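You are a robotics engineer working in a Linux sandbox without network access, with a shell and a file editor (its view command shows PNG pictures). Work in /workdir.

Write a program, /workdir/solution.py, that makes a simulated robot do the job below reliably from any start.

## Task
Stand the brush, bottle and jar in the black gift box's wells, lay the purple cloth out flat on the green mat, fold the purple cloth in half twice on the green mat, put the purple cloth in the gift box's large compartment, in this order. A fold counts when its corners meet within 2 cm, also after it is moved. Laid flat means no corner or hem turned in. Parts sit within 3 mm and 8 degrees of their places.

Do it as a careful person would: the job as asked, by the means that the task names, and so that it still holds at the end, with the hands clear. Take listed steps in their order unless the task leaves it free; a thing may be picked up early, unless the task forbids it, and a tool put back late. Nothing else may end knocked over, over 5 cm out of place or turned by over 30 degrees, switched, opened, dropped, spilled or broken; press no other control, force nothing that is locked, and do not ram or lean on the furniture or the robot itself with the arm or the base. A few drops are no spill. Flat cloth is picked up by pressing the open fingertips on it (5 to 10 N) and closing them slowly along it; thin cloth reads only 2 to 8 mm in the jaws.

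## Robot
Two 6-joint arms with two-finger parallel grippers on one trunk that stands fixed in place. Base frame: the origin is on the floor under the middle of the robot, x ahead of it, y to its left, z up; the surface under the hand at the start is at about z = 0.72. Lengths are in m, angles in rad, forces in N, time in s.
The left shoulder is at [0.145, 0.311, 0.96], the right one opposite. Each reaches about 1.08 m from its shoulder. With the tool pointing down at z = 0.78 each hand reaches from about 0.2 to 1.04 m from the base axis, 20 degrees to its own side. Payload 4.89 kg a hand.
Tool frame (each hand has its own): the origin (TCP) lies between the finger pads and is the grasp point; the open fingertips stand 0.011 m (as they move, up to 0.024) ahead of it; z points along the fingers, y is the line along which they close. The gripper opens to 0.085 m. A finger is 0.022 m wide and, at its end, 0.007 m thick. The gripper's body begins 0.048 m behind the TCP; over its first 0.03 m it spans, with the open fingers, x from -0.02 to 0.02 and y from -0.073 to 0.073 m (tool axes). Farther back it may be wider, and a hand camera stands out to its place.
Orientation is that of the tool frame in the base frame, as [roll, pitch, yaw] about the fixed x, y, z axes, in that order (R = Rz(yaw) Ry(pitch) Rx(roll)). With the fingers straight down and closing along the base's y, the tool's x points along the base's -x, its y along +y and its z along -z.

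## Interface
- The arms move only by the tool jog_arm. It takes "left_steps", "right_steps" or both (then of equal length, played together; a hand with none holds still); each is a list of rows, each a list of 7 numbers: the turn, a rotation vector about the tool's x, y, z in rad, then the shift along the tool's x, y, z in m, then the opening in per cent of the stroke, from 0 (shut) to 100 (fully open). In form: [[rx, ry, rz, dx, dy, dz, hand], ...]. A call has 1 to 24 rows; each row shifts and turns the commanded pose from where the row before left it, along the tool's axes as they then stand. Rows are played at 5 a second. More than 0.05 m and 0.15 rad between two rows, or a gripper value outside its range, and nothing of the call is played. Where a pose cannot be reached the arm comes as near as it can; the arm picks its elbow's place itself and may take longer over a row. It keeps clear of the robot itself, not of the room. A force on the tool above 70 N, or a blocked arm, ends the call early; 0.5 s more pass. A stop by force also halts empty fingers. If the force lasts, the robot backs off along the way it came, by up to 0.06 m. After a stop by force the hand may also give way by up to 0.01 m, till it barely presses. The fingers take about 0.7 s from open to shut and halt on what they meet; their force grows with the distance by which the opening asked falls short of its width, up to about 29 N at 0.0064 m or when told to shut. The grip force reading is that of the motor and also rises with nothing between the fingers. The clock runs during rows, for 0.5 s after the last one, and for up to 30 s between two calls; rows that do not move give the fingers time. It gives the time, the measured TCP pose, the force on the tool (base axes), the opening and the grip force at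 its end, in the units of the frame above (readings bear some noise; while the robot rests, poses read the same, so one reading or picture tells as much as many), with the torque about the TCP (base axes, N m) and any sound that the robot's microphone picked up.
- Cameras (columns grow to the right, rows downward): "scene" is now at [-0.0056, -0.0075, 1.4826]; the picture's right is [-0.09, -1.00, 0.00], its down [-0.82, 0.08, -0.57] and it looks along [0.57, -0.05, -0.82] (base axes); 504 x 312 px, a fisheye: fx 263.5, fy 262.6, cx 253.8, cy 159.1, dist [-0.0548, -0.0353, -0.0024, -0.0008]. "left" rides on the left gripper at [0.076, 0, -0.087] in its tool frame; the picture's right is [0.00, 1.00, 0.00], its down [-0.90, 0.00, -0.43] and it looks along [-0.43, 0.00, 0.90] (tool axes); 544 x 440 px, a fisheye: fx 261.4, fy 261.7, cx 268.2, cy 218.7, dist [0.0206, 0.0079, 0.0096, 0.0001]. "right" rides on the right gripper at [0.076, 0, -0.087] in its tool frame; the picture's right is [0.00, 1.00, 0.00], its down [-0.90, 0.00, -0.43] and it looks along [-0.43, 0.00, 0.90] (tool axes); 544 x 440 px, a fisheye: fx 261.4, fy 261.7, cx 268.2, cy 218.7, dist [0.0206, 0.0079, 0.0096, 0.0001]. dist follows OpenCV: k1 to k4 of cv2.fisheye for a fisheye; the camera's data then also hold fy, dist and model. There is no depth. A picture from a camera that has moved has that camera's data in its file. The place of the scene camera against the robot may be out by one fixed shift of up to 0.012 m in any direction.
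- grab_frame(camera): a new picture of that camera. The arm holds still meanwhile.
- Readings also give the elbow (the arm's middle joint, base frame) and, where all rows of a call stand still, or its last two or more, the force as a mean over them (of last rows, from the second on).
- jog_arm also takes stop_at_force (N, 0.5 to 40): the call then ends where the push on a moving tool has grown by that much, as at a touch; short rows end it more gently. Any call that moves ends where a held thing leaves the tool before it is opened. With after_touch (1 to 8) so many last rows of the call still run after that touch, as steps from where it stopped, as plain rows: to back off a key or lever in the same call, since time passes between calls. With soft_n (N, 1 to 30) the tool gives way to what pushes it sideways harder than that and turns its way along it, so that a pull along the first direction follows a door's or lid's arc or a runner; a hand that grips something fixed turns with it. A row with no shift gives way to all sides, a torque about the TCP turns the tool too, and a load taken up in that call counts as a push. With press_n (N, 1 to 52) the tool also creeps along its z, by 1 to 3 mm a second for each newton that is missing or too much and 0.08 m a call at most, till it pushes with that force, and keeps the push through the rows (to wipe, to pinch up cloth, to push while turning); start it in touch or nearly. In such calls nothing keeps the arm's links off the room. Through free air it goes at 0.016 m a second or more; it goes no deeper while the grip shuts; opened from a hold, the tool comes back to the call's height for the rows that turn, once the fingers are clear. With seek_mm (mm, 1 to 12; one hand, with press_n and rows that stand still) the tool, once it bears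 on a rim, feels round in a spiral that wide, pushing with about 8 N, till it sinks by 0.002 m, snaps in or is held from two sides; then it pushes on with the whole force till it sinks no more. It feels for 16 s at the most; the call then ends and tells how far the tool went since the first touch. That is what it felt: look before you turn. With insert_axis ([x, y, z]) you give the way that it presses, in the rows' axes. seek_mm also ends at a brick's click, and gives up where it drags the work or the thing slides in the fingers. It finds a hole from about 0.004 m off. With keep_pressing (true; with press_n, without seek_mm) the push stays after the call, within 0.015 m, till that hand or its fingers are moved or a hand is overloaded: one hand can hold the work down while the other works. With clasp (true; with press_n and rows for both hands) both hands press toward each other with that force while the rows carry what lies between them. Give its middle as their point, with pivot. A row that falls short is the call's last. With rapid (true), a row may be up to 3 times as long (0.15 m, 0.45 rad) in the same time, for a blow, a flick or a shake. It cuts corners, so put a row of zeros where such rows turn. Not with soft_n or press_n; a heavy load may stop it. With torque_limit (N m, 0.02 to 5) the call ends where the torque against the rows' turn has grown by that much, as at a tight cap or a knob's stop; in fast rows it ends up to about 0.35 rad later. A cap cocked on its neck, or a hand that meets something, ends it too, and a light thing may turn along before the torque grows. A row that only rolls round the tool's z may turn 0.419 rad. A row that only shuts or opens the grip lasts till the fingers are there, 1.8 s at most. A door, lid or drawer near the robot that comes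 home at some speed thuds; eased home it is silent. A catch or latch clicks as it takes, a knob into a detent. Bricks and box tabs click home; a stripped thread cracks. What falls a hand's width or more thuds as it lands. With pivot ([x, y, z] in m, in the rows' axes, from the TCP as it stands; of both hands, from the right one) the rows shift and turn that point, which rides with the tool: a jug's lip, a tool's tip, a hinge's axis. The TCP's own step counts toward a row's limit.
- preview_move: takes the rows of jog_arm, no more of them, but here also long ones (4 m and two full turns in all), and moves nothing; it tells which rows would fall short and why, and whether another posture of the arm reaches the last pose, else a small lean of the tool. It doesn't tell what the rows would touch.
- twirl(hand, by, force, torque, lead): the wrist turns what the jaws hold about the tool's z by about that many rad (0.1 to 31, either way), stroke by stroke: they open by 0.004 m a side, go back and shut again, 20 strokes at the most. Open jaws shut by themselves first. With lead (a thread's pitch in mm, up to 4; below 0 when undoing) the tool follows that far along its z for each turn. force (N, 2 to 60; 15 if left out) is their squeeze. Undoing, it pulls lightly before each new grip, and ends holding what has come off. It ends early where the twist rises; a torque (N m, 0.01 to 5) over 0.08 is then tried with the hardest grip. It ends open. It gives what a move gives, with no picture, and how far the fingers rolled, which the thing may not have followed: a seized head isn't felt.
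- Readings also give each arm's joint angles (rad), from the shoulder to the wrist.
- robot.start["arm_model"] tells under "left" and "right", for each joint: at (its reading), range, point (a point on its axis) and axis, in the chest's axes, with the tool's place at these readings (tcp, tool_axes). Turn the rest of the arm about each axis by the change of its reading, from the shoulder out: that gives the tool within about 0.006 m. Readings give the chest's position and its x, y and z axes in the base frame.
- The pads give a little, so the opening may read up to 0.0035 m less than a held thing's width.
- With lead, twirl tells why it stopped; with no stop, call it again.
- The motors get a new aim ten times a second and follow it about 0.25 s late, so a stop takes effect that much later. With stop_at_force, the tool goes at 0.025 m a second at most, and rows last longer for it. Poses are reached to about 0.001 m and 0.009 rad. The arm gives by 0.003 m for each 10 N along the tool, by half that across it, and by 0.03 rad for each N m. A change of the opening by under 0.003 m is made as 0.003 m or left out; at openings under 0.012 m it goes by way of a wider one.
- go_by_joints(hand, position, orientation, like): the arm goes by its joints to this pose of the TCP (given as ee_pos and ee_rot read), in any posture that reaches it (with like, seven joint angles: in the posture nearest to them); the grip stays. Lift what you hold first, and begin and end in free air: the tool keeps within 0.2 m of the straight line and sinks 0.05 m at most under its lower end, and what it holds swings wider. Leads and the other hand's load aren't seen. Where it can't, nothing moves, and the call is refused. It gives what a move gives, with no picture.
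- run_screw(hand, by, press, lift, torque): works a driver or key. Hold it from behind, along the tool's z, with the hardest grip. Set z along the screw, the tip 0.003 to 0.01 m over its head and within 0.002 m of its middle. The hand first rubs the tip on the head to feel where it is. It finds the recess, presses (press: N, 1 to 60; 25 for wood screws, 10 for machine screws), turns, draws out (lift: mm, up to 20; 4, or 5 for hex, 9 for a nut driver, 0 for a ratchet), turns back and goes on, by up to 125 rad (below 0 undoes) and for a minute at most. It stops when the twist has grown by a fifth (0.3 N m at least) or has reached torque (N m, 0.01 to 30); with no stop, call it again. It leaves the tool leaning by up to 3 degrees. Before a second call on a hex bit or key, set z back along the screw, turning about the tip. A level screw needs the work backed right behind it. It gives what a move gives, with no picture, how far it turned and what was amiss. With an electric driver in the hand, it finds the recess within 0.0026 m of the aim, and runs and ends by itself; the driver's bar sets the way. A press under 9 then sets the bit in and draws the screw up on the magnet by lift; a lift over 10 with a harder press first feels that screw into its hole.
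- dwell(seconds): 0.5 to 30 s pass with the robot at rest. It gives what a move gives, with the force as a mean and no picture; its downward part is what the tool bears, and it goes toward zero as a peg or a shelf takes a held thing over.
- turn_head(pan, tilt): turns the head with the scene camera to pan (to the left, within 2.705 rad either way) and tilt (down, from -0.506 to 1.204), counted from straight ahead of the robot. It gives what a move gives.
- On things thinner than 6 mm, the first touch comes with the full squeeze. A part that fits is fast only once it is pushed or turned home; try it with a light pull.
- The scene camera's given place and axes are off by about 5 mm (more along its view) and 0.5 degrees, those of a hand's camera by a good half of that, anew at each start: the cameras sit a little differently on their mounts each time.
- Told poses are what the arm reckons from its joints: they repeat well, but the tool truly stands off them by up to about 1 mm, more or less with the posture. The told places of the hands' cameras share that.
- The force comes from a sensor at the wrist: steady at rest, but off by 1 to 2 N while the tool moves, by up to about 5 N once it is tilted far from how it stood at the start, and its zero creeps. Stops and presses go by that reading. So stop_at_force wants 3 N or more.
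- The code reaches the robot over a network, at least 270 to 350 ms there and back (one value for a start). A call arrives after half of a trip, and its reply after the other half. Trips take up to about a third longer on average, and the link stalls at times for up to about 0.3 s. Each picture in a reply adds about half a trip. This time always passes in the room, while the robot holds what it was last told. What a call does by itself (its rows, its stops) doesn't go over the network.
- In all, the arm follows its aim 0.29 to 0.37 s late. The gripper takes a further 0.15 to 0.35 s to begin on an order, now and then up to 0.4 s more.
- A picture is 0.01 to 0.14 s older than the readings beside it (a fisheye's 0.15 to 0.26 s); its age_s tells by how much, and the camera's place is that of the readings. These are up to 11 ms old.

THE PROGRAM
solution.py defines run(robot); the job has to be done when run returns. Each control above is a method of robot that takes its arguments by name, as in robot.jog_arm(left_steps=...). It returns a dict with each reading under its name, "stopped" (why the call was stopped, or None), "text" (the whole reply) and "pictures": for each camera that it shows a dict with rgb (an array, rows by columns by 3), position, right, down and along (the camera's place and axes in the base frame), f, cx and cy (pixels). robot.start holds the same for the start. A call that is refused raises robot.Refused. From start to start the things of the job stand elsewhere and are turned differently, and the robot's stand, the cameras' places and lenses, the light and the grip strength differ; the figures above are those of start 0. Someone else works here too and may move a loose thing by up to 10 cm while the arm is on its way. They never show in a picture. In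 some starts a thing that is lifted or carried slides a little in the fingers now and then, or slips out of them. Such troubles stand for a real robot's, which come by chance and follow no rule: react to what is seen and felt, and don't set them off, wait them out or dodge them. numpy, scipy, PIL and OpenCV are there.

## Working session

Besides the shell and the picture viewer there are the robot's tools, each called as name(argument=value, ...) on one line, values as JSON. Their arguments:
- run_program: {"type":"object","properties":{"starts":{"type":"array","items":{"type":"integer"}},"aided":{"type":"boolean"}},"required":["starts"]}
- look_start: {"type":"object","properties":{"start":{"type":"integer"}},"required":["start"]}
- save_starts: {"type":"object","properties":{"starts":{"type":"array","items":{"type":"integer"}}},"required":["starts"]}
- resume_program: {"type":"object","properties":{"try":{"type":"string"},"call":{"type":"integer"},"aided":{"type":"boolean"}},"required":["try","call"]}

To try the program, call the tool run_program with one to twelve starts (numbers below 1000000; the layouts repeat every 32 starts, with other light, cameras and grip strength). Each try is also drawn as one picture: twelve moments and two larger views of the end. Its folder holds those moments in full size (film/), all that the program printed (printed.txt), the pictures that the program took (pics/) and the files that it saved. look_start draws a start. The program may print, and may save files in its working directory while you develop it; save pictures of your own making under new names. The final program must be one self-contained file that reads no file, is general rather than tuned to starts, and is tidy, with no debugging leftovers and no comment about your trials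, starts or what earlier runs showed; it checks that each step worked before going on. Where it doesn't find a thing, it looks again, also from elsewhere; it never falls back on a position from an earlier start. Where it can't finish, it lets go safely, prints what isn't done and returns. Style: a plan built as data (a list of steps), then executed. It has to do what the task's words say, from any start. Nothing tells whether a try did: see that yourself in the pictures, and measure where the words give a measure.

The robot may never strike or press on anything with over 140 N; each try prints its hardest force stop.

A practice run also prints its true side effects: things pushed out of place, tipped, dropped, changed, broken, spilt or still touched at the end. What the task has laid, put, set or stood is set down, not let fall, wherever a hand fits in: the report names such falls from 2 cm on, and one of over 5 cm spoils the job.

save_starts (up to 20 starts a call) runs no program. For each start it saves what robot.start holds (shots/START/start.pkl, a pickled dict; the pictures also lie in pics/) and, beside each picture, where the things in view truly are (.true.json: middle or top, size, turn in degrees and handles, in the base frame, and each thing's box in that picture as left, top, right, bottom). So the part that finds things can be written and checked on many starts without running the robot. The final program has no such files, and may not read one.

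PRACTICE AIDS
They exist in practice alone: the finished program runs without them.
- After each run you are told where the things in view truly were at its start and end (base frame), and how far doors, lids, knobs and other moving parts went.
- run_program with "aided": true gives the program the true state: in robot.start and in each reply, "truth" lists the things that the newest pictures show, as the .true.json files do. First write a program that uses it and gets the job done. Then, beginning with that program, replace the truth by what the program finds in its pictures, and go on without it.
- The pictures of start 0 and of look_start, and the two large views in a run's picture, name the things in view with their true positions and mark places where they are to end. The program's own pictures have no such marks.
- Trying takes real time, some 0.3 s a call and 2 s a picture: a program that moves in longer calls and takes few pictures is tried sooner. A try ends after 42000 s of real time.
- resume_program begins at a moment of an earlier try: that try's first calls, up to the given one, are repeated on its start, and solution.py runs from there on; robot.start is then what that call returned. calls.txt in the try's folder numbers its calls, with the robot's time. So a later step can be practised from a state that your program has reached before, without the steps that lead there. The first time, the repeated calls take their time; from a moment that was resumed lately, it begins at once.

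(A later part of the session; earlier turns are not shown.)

```bash
cd /workdir; ls dev t; wc -l dev/*.py; cat dev/mk.sh; cat dev/core.py
```

```text
dev:
aid.py
arms.py
base.py
cloth.py
core.py
dbg.py
e1.py
e10.py
e11.py
e2.py
e3.py
e4.py
e5.py
e6.py
e7.py
e8.py
e9.py
fold.py
grid.py
mk.sh
mont.py
off.py
old13_cloth.py
old13_fold.py
old13_pinch.py
old_cloth.py
old_core.py
old_pinch.py
old_sheet.py
parts.py
pinch.py
room.py
sheet.py
sol_013.py
things.py

t:
a1.py
box3.py
c1.py
c2.py
c3.py
c4.py
c5.py
col.py
err.pkl
lay.py
lay2.py
m2.py
mock.py
outl.pkl
p1.py
prof.py
seat.py
seat2.py
top.py
v1.py
v2.py
v3.py
v4.py
v5.py
wells.py
z.py
zoom.py
    12 dev/aid.py
   227 dev/arms.py
   141 dev/base.py
   217 dev/cloth.py
   199 dev/core.py
    99 dev/dbg.py
    30 dev/e1.py
    34 dev/e10.py
    43 dev/e11.py
    23 dev/e2.py
    51 dev/e3.py
   123 dev/e4.py
   118 dev/e5.py
   275 dev/e6.py
    37 dev/e7.py
    16 dev/e8.py
    23 dev/e9.py
   126 dev/fold.py
    19 dev/grid.py
    16 dev/mont.py
    33 dev/off.py
   207 dev/old13_cloth.py
    99 dev/old13_fold.py
   180 dev/old13_pinch.py
   308 dev/old_cloth.py
   257 dev/old_core.py
   154 dev/old_pinch.py
    78 dev/old_sheet.py
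   207 dev/parts.py
   198 dev/pinch.py
   181 dev/room.py
    92 dev/sheet.py
  1743 dev/sol_013.py
   251 dev/things.py
  5817 total
#!/bin/sh
cd /workdir && cat dev/core.py dev/dbg.py dev/things.py dev/sheet.py dev/arms.py dev/room.py dev/parts.py dev/pinch.py dev/cloth.py dev/fold.py dev/$1.py > solution.py && python -m pyflakes solution.py 2>/dev/null | head; python -c "import ast;ast.parse(open('/workdir/solution.py').read())"
import contextlib
import copy
import itertools
from collections import namedtuple

import cv2
import numpy as np
from scipy import ndimage, optimize
from scipy.spatial.transform import Rotation

HANDS = ("left", "right")
OTHER = {"left": "right", "right": "left"}
TABLE = 0.72
UP = np.array([0.0, 0.0, 1.0])


class Trouble(Exception):
    """A step did not work out and has to be taken up again."""


# ---------------------------------------------------------------- geometry

def unit(v):
    v = np.asarray(v, float)
    return v / (np.linalg.norm(v) + 1e-12)


def length(v):
    return float(np.linalg.norm(v))


def wrap(angle, period=2 * np.pi):
    return (angle + period / 2) % period - period / 2


def heading(angle):
    return np.array([np.cos(angle), np.sin(angle)])


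def bearing(v):
    return float(np.arctan2(v[1], v[0]))


def leftward(v):
    return np.array([-v[1], v[0]])


def turned(vector):
    return Rotation.from_rotvec(vector).as_matrix()


def at_height(xy, z):
    xy = np.asarray(xy, float)
    return np.concatenate([xy, np.full(xy.shape[:-1] + (1,), z)], -1)


class Frame:
    """A place with three axes."""

    def __init__(self, place, axes):
        self.place, self.axes = np.asarray(place, float), np.asarray(axes, float)

    def __call__(self, points):
        return np.asarray(points, float) @ self.axes.T + self.place

    def __mul__(self, other):
        return Frame(self(other.place), self.axes @ other.axes)

    def inverse(self):
        return Frame(-self.place @ self.axes, self.axes.T)

    def nudged(self, change):
        """Shifted by the first three numbers and turned by the last three, in the base's axes."""
        return Frame(self.place + change[:3], turned(change[3:]) @ self.axes)

    def tilt(self):
        return float(np.arccos(np.clip(self.axes[2, 2], -1, 1)))


def pose(xy, z, yaw=0.0, lean=(0.0, 0.0)):
    """A hand's pose: its place, the way its camera faces, and the way its fingers lean off plumb."""
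    return np.array([xy[0], xy[1], z, yaw, lean[0], lean[1]], float)


def shifted(q, xy=(0.0, 0.0), z=0.0, yaw=0.0):
    return q + pose(xy, z, yaw)


def frame_of(q):
    return Frame(q[:3], turned([q[5], -q[4], 0.0]) @ turned(UP * q[3]) @ np.diag([-1.0, 1.0, -1.0]))


def pose_of(frame):
    along = frame.axes[:, 2]
    lean = unit(along[:2]) * np.arccos(np.clip(-along[2], -1, 1))
    plumb = turned([-lean[1], lean[0], 0.0]) @ frame.axes
    return pose(frame.place, frame.place[2], bearing(-plumb[:2, 0]), lean)


def refine(misfit, start, steps, rounds, scale=np.inf):
    """Gauss-Newton on misfit(x), which counts less and less beyond `scale`."""
    x = np.array(start, float)
    for _ in range(rounds):
        now = misfit(x)
        slopes = np.stack([misfit(x + step) - now for step in np.diag(steps)], 1)
        weights = 1 / np.sqrt(1 + (now / scale) ** 2)
        change = np.linalg.lstsq(slopes * weights[:, None], -now * weights, rcond=1e-4)[0]
        x += change / max(1.0, np.abs(change).max() / 12) * steps
        if np.abs(change).max() < 0.1:
            break
    return x


# ---------------------------------------------------------------- cameras

class View:
    """One fisheye picture with its camera's place."""

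    ANGLES = np.linspace(0.0, 1.35, 1400)

    def __init__(self, picture, opening=None):
        self.rgb = np.ascontiguousarray(picture["rgb"])
        self.place = np.array(picture["position"], float)
        self.axes = np.array([picture["right"], picture["down"], picture["along"]], float).T
        self.focal = np.array([picture["f"], picture.get("fy", picture["f"])], float)
        self.middle = np.array([picture["cx"], picture["cy"]], float)
        self.dist = np.array(picture.get("dist", np.zeros(4)), float)
        self.opening = opening

    def remounted(self, error):
        """The same view from a camera that sits off by `error` (shift and turn in its own axes)."""
        view = copy.copy(self)
        view.place, view.axes = self.place + self.axes @ error[:3], self.axes @ turned(error[3:])
        return view

    def _bend(self, t):
        k, s = self.dist, t * t
        return t * (1 + s * (k[0] + s * (k[1] + s * (k[2] + s * k[3]))))

    def project(self, points):
        q = (np.asarray(points, float) - self.place) @ self.axes
        r = np.hypot(q[..., 0], q[..., 1]) + 1e-12
        t = np.minimum(np.arctan2(r, q[..., 2]), self.ANGLES[-1])
        return q[..., :2] * (self._bend(t) / r)[..., None] * self.focal + self.middle

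    def cast(self, points, z):
        """Where the points appear on the level z."""
        rays = np.asarray(points, float) - self.place
        return (self.place + rays * ((z - self.place[2]) / np.minimum(rays[..., 2:], -1e-3)))[..., :2]

    def sample(self, image, points):
        px = self.project(points).astype(np.float32)
        return cv2.remap(image, px[..., 0], px[..., 1], cv2.INTER_LINEAR)

    def tints(self):
        """The logarithms of red over green, of blue over green, and of the brightness."""
        red, green, blue = np.log(cv2.GaussianBlur(self.rgb.astype(np.float32), (0, 0), 0.7) + 6).transpose(2, 0, 1)
        return red - green, blue - green, (red + green + blue) / 3

    def shows(self, points):
        """Which of the points lie in the picture, and not behind the camera's own gripper."""
        rows, columns = self.rgb.shape[:2]
        px = self.project(points)
        across, down = np.moveaxis((px - self.middle) / self.focal, -1, 0)
        seen = (px > 1).all(-1) & (px < (columns - 2, rows - 2)).all(-1) & (np.hypot(across, down) < 1.03)
        if self.opening is not None:
            across, gap = np.abs(across), self.opening / 0.27
            seen &= (down < 0.05 + 0.7 * self.opening) | (across < gap - 0.02) & (down < 0.52) \
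                | (across > gap + 0.14 + 1.2 * np.maximum(down - 0.1, 0)) & (down < 0.3)
        return seen


class Chart:
    """A square grid on a level; its columns run along x, its rows along y."""

    def __init__(self, centre, half, cell, z=TABLE):
        self.cell, self.z = cell, z
        self.size = int(round(2 * half / cell))
        self.origin = np.asarray(centre[:2], float) - half
        self.points = at_height(self.place(np.stack(np.meshgrid(*[np.arange(self.size)] * 2), -1)), z)

    def place(self, cells):
        return self.origin + np.asarray(cells, float) * self.cell

    def cells(self, xy):
        return (np.asarray(xy, float) - self.origin) / self.cell

    def patches(self, mask):
        """The outlines of the mask's patches with their areas, largest first."""
        outlines = cv2.findContours(mask.astype(np.uint8), cv2.RETR_EXTERNAL, cv2.CHAIN_APPROX_NONE)[0]
        found = [(self.place(outline[:, 0]), cv2.contourArea(outline) * self.cell ** 2) for outline in outlines]
        return sorted(found, key=lambda patch: -patch[1])


def rectangle_round(points):
    """The corners of the least rectangle round the points, anticlockwise."""
    corners = cv2.boxPoints(cv2.minAreaRect((points * 1000).astype(np.float32))).astype(float) / 1000
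    return corners if leftward(corners[1] - corners[0]) @ (corners[2] - corners[1]) > 0 else corners[::-1]
```

```bash
cd /workdir; cat dev/arms.py dev/room.py
```

```text
# ---------------------------------------------------------------- the arms

STROKE = 0.085


def fingertip(opening):
    """How far the fingertips stand ahead of the TCP."""
    return 0.024 - 0.013 * (max(opening - 0.01, 0) / 0.075) ** 2


def gripper_blocks(opening):
    """The gripper with its camera as blocks (low and high corner) in the tool's frame, for y >= 0."""
    tip, gap = fingertip(opening), opening / 2
    return np.array([[(-0.011, gap, tip - 0.038), (0.011, gap + 0.0075, tip)],
                     [(-0.014, gap, tip - 0.045), (0.014, gap + 0.016, tip - 0.026)],
                     [(-0.02, gap, -0.048), (0.02, gap + 0.031, tip - 0.045)],
                     [(-0.02, 0, -0.078), (0.02, max(gap + 0.031, 0.06), -0.048)],
                     [(-0.042, 0, -0.3), (0.042, 0.046, -0.078)],
                     [(0.04, 0, -0.13), (0.1, 0.025, -0.078)]])


def clearance(q, opening, points):
    """How far a gripper at q keeps from the points, and (but for its fingertips) from the table."""
    blocks, tool = gripper_blocks(opening), frame_of(q)
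    middles, halves = blocks.mean(1), (blocks[:, 1] - blocks[:, 0]) / 2
    upward = tool.axes[2] * (1, np.sign(-tool.axes[2, 1]), 1)
    above = (q[2] + middles @ upward - halves @ np.abs(upward))[1:].min() - TABLE
    local = tool.inverse()(points)
    local[:, 1] = np.abs(local[:, 1])
    outside = np.abs(local[:, None] - middles) - halves
    apart = np.linalg.norm(np.maximum(outside, 0), axis=2) + np.minimum(outside.max(2), 0)
    return min(above - 0.01, apart.min(initial=1.0))


class Slip(Trouble):
    """What a hand held has left it."""


class Arms:
    """Both arms, moved through poses in the base frame."""

    UPPER_ARM, FOREARM = 0.425, 0.3922
    REACH = 0.800            # shoulder to first wrist joint, a little short of a straight elbow
    FOLDED = 0.165           # the same with the elbow bent as far as it goes
    WRIST_SIDE, WRIST_OUT, WRIST_BACK = 0.1333, 0.0997, 0.242
    ROLL = 2.9

    def __init__(self, robot):
        self.robot = robot
        self.readings = dict(robot.start)
        self.grip = {hand: STROKE for hand in HANDS}
        self.mount = {camera: np.zeros(6) for camera in HANDS + ("scene",)}
        chest = np.array(robot.start["chest position"])
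        self.shoulder = {hand: chest + robot.start["arm_model"][hand]["point"][0] for hand in HANDS}

    def call(self, control, **arguments):
        try:
            reply = getattr(self.robot, control)(**arguments)
        except self.robot.Refused as refusal:
            raise Trouble(f"{control} was refused: {refusal}") from None
        self.readings.update(reply)
        DBG.note(reply)  # dbg
        return reply

    def look(self, camera):
        picture = self.call("grab_frame", camera=camera)["pictures"][camera]
        view = View(picture, self.opening(camera) if camera in HANDS else None).remounted(self.mount[camera])
        DBG.saw(self, camera, view)  # dbg
        return view

    def place(self, hand):
        return np.array(self.readings[hand + "_ee_pos"], float)

    def frame(self, hand):
        return Frame(self.place(hand), Rotation.from_euler("xyz", self.readings[hand + "_ee_rot"]).as_matrix())

    def opening(self, hand):
        return self.readings[hand + "_opening"]

    def squeeze(self, hand):
        return self.readings[hand + "_grasp_force"]

    def pose(self, hand):
        q = pose_of(self.frame(hand))
        roll = self.readings[hand + "_joint angles"][6] * (1 if hand == "left" else -1)
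        about = self.posture(hand, q)[0] + roll
        q[3] = about + wrap(q[3] - about)
        return q

    def posture(self, hand, q):
        """The way the arm points with the hand at q, and how far out and up its forearm ends."""
        along = frame_of(q).axes[:, 2]
        wrist = q[:3] - self.WRIST_BACK * along - self.shoulder[hand]
        side = self.WRIST_SIDE * (1 if hand == "left" else -1)
        azimuth = bearing(wrist) + np.arcsin(np.clip(side / length(wrist[:2]), -1, 1))
        joint = wrist - self.WRIST_OUT * unit(np.cross(along, at_height(leftward(heading(azimuth)), 0)))
        return azimuth, np.array([joint[:2] @ heading(azimuth), joint[2]])

    def stretch(self, hand, q):
        """By how much q is too far for the arm."""
        return length(self.posture(hand, q)[1]) - self.REACH

    def cramp(self, hand, q):
        """By how much q is too near for the arm."""
        return self.FOLDED - length(self.posture(hand, q)[1])

    def links(self, hand, q):
        """Points along the forearm and the wrist with the hand at q."""
        azimuth, end = self.posture(hand, q)
        span = length(end)
        rise = np.arccos(np.clip((self.UPPER_ARM ** 2 + span ** 2 - self.FOREARM ** 2) / (2 * self.UPPER_ARM * span), -1, 1))
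        in_plane = np.linspace(self.UPPER_ARM * heading(bearing(end) + rise), end, 6)
        points = self.shoulder[hand] + in_plane @ np.array([at_height(heading(azimuth), 0), UP])
        aside = at_height(leftward(heading(azimuth)), 0) * self.WRIST_SIDE * (-1 if hand == "left" else 1)
        return np.vstack([points, points[-1] + aside / 2, points[-1] + aside, frame_of(q)(-UP * self.WRIST_BACK)])

    def apart(self, poses):
        """How much room is left between the two arms with the hands at these poses."""
        gripper = np.array([(0, 0, 0), (0, 0.04, -0.06), (0, -0.04, -0.06), (0.08, 0, -0.1), (0, 0, -0.16)])
        radii = np.append(np.full(9, 0.065), [0.03, 0.04, 0.04, 0.04, 0.055])
        first, second = (np.vstack([self.links(hand, q), frame_of(q)(gripper)]) for hand, q in poses.items())
        return (np.linalg.norm(first[:, None] - second, axis=2) - radii[:, None] - radii).min()

    def azimuth(self, hand, xy):
        return self.posture(hand, pose(xy, TABLE))[0]

    def unwound(self, hand, q, period=2 * np.pi):
        """Of the poses that do the same as q, the one that turns the wrist least."""
        ahead = self.posture(hand, q)[0]
        return shifted(q, yaw=ahead + wrap(q[3] - ahead, period) - q[3])

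    def twist(self, hand, q):
        return abs(q[3] - self.posture(hand, q)[0])

    def leaned(self, hand, q, way=None, most=1.2):
        """q, leaning further (outward, or along `way`) just enough to be reached; None if that fails."""
        way = unit(q[:2] - self.shoulder[hand][:2]) if way is None else way

        def excess(lean):
            return self.stretch(hand, q + pose((0, 0), 0, 0, way * lean))
        if excess(0.0) <= 0:
            return q
        if excess(most) > 0:
            return None
        return q + pose((0, 0), 0, 0, way * optimize.brentq(excess, 0.0, most, xtol=1e-3))

    def within_reach(self, hand, q):
        """The nearest pose to q that the arm reaches: leaning outward, and drawn in if that is too little."""
        inward = unit(self.shoulder[hand][:2] - q[:2])
        q = q + pose((0, 0), 0, 0, inward * np.clip(self.cramp(hand, q) / self.WRIST_BACK, 0, 0.5))
        most = max(1.2 - length(q[4:]), 0.01)
        for step in range(150):
            reached = self.leaned(hand, shifted(q, inward * 0.004 * step), most=most)
            if reached is not None:
                ahead = self.posture(hand, reached)[0]
                return shifted(reached, yaw=np.clip(q[3], ahead - self.ROLL, ahead + self.ROLL) - q[3])
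        return q

    def play(self, paths, **options):
        """Play one (pose, opening) a row for each hand named; returns why it stopped, or None."""
        rows = {hand: [] for hand in paths}
        for hand, path in paths.items():
            before = self.frame(hand)
            for q, opening in path:
                step = before.inverse() * frame_of(q)
                rows[hand].append([*Rotation.from_matrix(step.axes).as_rotvec(), *step.place, 100 * opening / STROKE])
                before = frame_of(q)
        count = len(next(iter(rows.values())))
        for first in range(0, count, 24):
            reply = self.call("jog_arm", **{hand + "_steps": rows[hand][first:first + 24] for hand in rows}, **options)
            for hand in rows:
                self.grip[hand] = paths[hand][min(first + 24, count) - 1][1]
            if reply.get("stopped"):
                "as much as was asked" in reply["stopped"] or DBG.log("stopped", reply["stopped"][:130])  # dbg
                return reply["stopped"]
        return None

    def paths(self, routes, step=0.045):
        """Each hand's poses, row by row and in step with the other, from where it is through its route."""
        paths = {hand: [self.pose(hand)] for hand in routes}
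        for leg in range(max(len(route) for route in routes.values())):
            ends = {hand: (paths[hand][-1], route[min(leg, len(route) - 1)]) for hand, route in routes.items()}
            count = 1
            while True:
                legs = {hand: [self.within_reach(hand, a + (b - a) * i / count) for i in range(1, count + 1)]
                        for hand, (a, b) in ends.items()}
                jumps = np.concatenate([np.diff([ends[hand][0]] + legs[hand], axis=0) for hand in legs])
                over = max(np.linalg.norm(jumps[:, :3], axis=1).max() / step,
                           np.linalg.norm(jumps[:, 3:], axis=1).max() / 0.135)
                if over <= 1 or count > 200:
                    break
                count = max(count + 1, int(count * over))
            for hand in routes:
                paths[hand] += legs[hand]
        return paths

    def meet(self, paths, room):
        """Whether the paths bring the arms nearer than that to each other, and nearer than they are."""
        still = {hand: self.pose(hand) for hand in HANDS}
        gaps = [self.apart({**still, **dict(zip(paths, row))}) for row in zip(*paths.values())]
        return min(gaps) < min(room, gaps[0] - 0.01)

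    def move(self, routes, grips=None, step=0.045, rest=0, **options):
        """Take each hand named through its list of poses; returns why it stopped, or None."""
        grips, paths = {**self.grip, **(grips or {})}, self.paths(routes, step)
        if self.meet(paths, -0.025):
            raise Trouble("the arms would get in each other's way")
        paths = {hand: path[1:] + [path[-1]] * rest for hand, path in paths.items()}
        stopped = self.play({hand: [(q, grips[hand]) for q in path] for hand, path in paths.items()}, **options)
        if stopped and "left the tool" in stopped:
            raise Slip("it slipped from the fingers")
        shortfall = max(length(self.place(hand) - paths[hand][-1][:3]) for hand in paths)
        if shortfall > 0.006 and not stopped: DBG.log("SHORT", {h: (np.round(self.pose(h), 3), np.round(paths[h][-1], 3)) for h in paths}, self.readings["text"][:200])  # dbg
        if shortfall > 0.02 and "stop_at_force" not in options:
            raise Trouble("an arm was held up on its way")
        return stopped

    def go(self, hand, *route, grip=None, **options):
        return self.move({hand: route}, None if grip is None else {hand: grip}, **options)

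    def set_grips(self, grips, rows=2):
        return self.play({hand: [(self.pose(hand), grip)] * rows for hand, grip in grips.items()})

    def raised(self, hand, z):
        """The hand's pose, lifted to z if it is lower."""
        return shifted(self.pose(hand), z=max(0.0, z - self.place(hand)[2]))

# ---------------------------------------------------------------- the workplace

class Workplace:
    """What is known of the table, and the ways of looking at it."""

    HIGH = TABLE + 0.38      # over everything on and beside the table
    LOW = TABLE + 0.14       # over everything on the box's board
    HANDY = 0.55             # how far ahead of the robot both hands work best
    TABLE_END = 0.745        # from the mat's middle, past the box; tall furniture stands beyond

    def __init__(self, robot):
        self.arms = Arms(robot)
        self.mat = self.box = self.box_hand = None
        self.parts = {}

    def spot(self, out, along):
        """The place so far out from the mat's middle, and so far along toward the box."""
        return self.mat + out * self.out + along * self.to_box

    def parking(self, hand):
        """Where a hand waits: high up before its shoulder, and well aside of the mat."""
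        aside = self.arms.shoulder[hand][1]
        if self.box_hand:
            aside = max(aside, self.spot(self.middle, 0.5 if hand == self.box_hand else -0.45)[1], key=lambda y: y * aside)
        return pose((0.5, aside), self.HIGH + 0.08)

    def bring(self, poses, grip=None, staying=()):
        """Take hands to their poses over everything in the way; park any other that is not `staying`."""
        arms, routes, z = self.arms, {}, self.LOW
        for hand, q in poses.items():
            now = arms.pose(hand)
            z = max(q[2], self.HIGH if length(now[:2] - q[:2]) > 0.33 or now[2] > self.HIGH else self.LOW)
            routes[hand] = [arms.raised(hand, z), shifted(q, z=z - q[2]), q]
        parkers = {hand: [arms.raised(hand, z), self.parking(hand)] for hand in HANDS if hand not in poses
                   and hand not in staying and length(arms.pose(hand) - self.parking(hand)) > 0.03}
        if parkers and routes and arms.meet(arms.paths({**routes, **parkers}), 0.03):
            arms.move(parkers)
            parkers = {}
        if routes or parkers:
            arms.move({**routes, **parkers}, None if grip is None else dict.fromkeys(poses, grip), rest=2)

    def park(self):
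        self.bring({})

    def crowding(self, hand, q):
        """How deep the arm would come into the room beside the table with the hand at q."""
        points = self.arms.links(hand, q)
        beyond = (points[:, :2] - self.mat) @ self.to_box - self.TABLE_END + 0.08
        return max(0.0, np.minimum(beyond, self.HIGH - points[:, 2]).max())

    def handiest(self, xy):
        """The hand that works at xy with the least strain."""
        def strain(hand):
            q = pose(xy, TABLE + 0.05)
            return self.arms.stretch(hand, q) + 1.5 * self.crowding(hand, self.arms.within_reach(hand, q))
        return min(HANDS, key=strain)

    def views_of(self, hand, xy, z, turns):
        """Pictures with the hand above xy and its wrist turned several ways."""
        arms = self.arms
        ahead = arms.azimuth(hand, xy)
        turns = sorted(turns, reverse=bool(arms.pose(hand)[3] > ahead))
        views = []
        for turn in turns:
            self.bring({hand: pose(xy, z, ahead + turn)}, arms.grip[hand] if arms.squeeze(hand) > 3 else STROKE)
            views.append(arms.look(hand))
        return views

    def head_views(self, pans=(0.45, -0.45, 0.0), tilt=0.92):
        self.park()
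        views = []
        for pan in pans:
            self.arms.call("turn_head", pan=pan, tilt=tilt)
            views.append(self.arms.look("scene"))
        return views

    def survey(self, attempt):
        """Find the mat and the box with the head's camera."""
        views = self.head_views(np.array([0.45, -0.45, 0.0]) * (1 + 0.5 * attempt), 0.92 + 0.15 * (-1) ** attempt * attempt)
        corners = mat_corners(views)
        if corners is None:
            raise Trouble("the green mat is not in sight")
        self.mat = corners.mean(0)
        score, self.box = max((box_roughly(view, self.mat, 0.6) for view in views), key=lambda found: found[0])
        if score < 0.5:
            raise Trouble("the gift box is not in sight")
        ways = [unit(side) for side in corners - np.roll(corners, 1, 0)]
        self.to_box = max(ways, key=lambda way: way @ (self.box.place[:2] - self.mat))
        self.out = max(leftward(self.to_box), -leftward(self.to_box), key=lambda way: way[0])
        self.left = leftward(self.out)
        self.box_hand = "left" if self.to_box @ self.left > 0 else "right"
        self.middle = self.HANDY - self.mat @ self.out
        DBG.log("mat", self.mat, "out", self.out, "box", score, self.box.place)  # dbg

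    def calibrate(self, attempt):
        """Measure how each hand's camera sits on its mount, from views of the mat's lines."""
        arms = self.arms
        for hand in HANDS:
            offset = self.mat - arms.shoulder[hand][:2]
            centre = self.mat - unit(offset) * np.clip(length(offset) - 0.65, -0.06, 0.12)
            arms.mount[hand], views = np.zeros(6), []
            for turn, aside, height in ((-2.0, 0.07, 0.28), (0.0, -0.07, 0.28), (2.0, 0.07, 0.28), (2.2, -0.05, 0.14),
                                        (0.7, 0.06, 0.14), (-0.7, -0.06, 0.14), (-2.2, 0.0, 0.14)):
                xy = centre + aside * leftward(unit(offset))
                views += self.views_of(hand, xy, TABLE + height + 0.01 * attempt, [turn])
            error = mount_error(views, centre)
            DBG.log("mount", hand, error * 1000)  # dbg
            if length(error[:3]) > 0.016 or length(error[3:]) > 0.035:
                raise Trouble(f"the {hand} camera's views of the mat do not agree")
            arms.mount[hand] = error

    def find_box(self, hand):
        """Measure where the box stands now, looking wider for it if it has gone from its place."""
        for attempt in range(3):
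            wells = self.box((0.09, 0.0, 0.0))[:2]
            views = self.views_of(hand, wells, self.LOW + 0.01, (-1.57, 0.0, 1.57))
            box, share = box_closely(views, self.box)
            DBG.box(box, share)  # dbg
            if share > 0.45:
                moved, self.box = length(box.place - self.box.place), box
                if moved < 0.03:
                    return
            elif attempt == 0:
                view, = self.views_of(hand, self.box.place[:2], self.HIGH, [0.0])
                self.box = box_roughly(view, self.box.place, 0.15)[1]
            else:
                self.box = max((box_roughly(view, self.mat, 0.6) for view in self.head_views()), key=lambda f: f[0])[1]
        raise Trouble("the gift box could not be measured")

    def find_part(self, part):
        """Find roughly where a part is, with ever wider looks."""
        known = self.parts.get(part.name)
        centre = self.box.place[:2] if known is None else known.place[:2]
        away = unit(centre - self.arms.shoulder[self.handiest(centre)][:2])
        for xy in (centre, centre + 0.15 * away, (centre + self.mat) / 2, centre - 0.15 * away):
            views = self.views_of(self.handiest(xy), xy, self.HIGH - 0.03, (-2.0, 0.0, 2.0))
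            for each in PARTS:
                if each is part or each.name not in self.parts:
                    frame, overlap = spot_part(each, views, xy, 0.42)
                    DBG.part("spot", each, frame, overlap)  # dbg
                    if overlap > 0.45:
                        self.parts[each.name] = frame
                    elif each is part:
                        self.parts.pop(part.name, None)
            if part.name in self.parts:
                return
        raise Trouble(f"the {part.name} is not in sight")

    def measure_part(self, part, hand):
        """Measure a part from close by; False if it is not near where it was last seen."""
        for _ in range(3):
            xy = self.parts[part.name](UP * part.height / 2)[:2]
            views = self.views_of(hand, xy, self.LOW, (-1.57, 0.0, 1.57))
            frame, overlap = spot_part(part, views, xy, 0.14)
            if overlap > 0.45:
                frame, overlap = part_closely(part, views, frame, (1.5, 0.8))
            DBG.part("measure", part, frame, overlap)  # dbg
            if overlap <= 0.45:
                return False
            self.parts[part.name] = frame
            if length(frame(UP * part.height / 2)[:2] - xy) < 0.025 and overlap > 0.58:
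                return True
        return False

    def floor(self, xy):
        """How far above the table the fingertips would come to bear at xy."""
        inside = (np.abs(self.box.inverse()(at_height(xy, TABLE))[:2]) < BOX[:2] / 2).all()
        return self.box(COMPARTMENT)[2] - TABLE if inside else 0.0

    def obstacles(self, but=None):
        """Points on the box and on the parts."""
        rim = oblong(BOX[:2] - BOX_WALL, 0.004)[0]
        clouds = [self.box(at_height(rim, z)) for z in (BOX[2], BOX[2] - 0.012)]
        for part in PARTS:
            if part is not but and part.name in self.parts:
                points = np.vstack([piece.points for piece in part.pieces])
                if not part.round:
                    points = at_height(oblong((part.width, 0.1), 0.005)[0], part.height)
                clouds.append(self.parts[part.name](points))
        return np.vstack(clouds)
```

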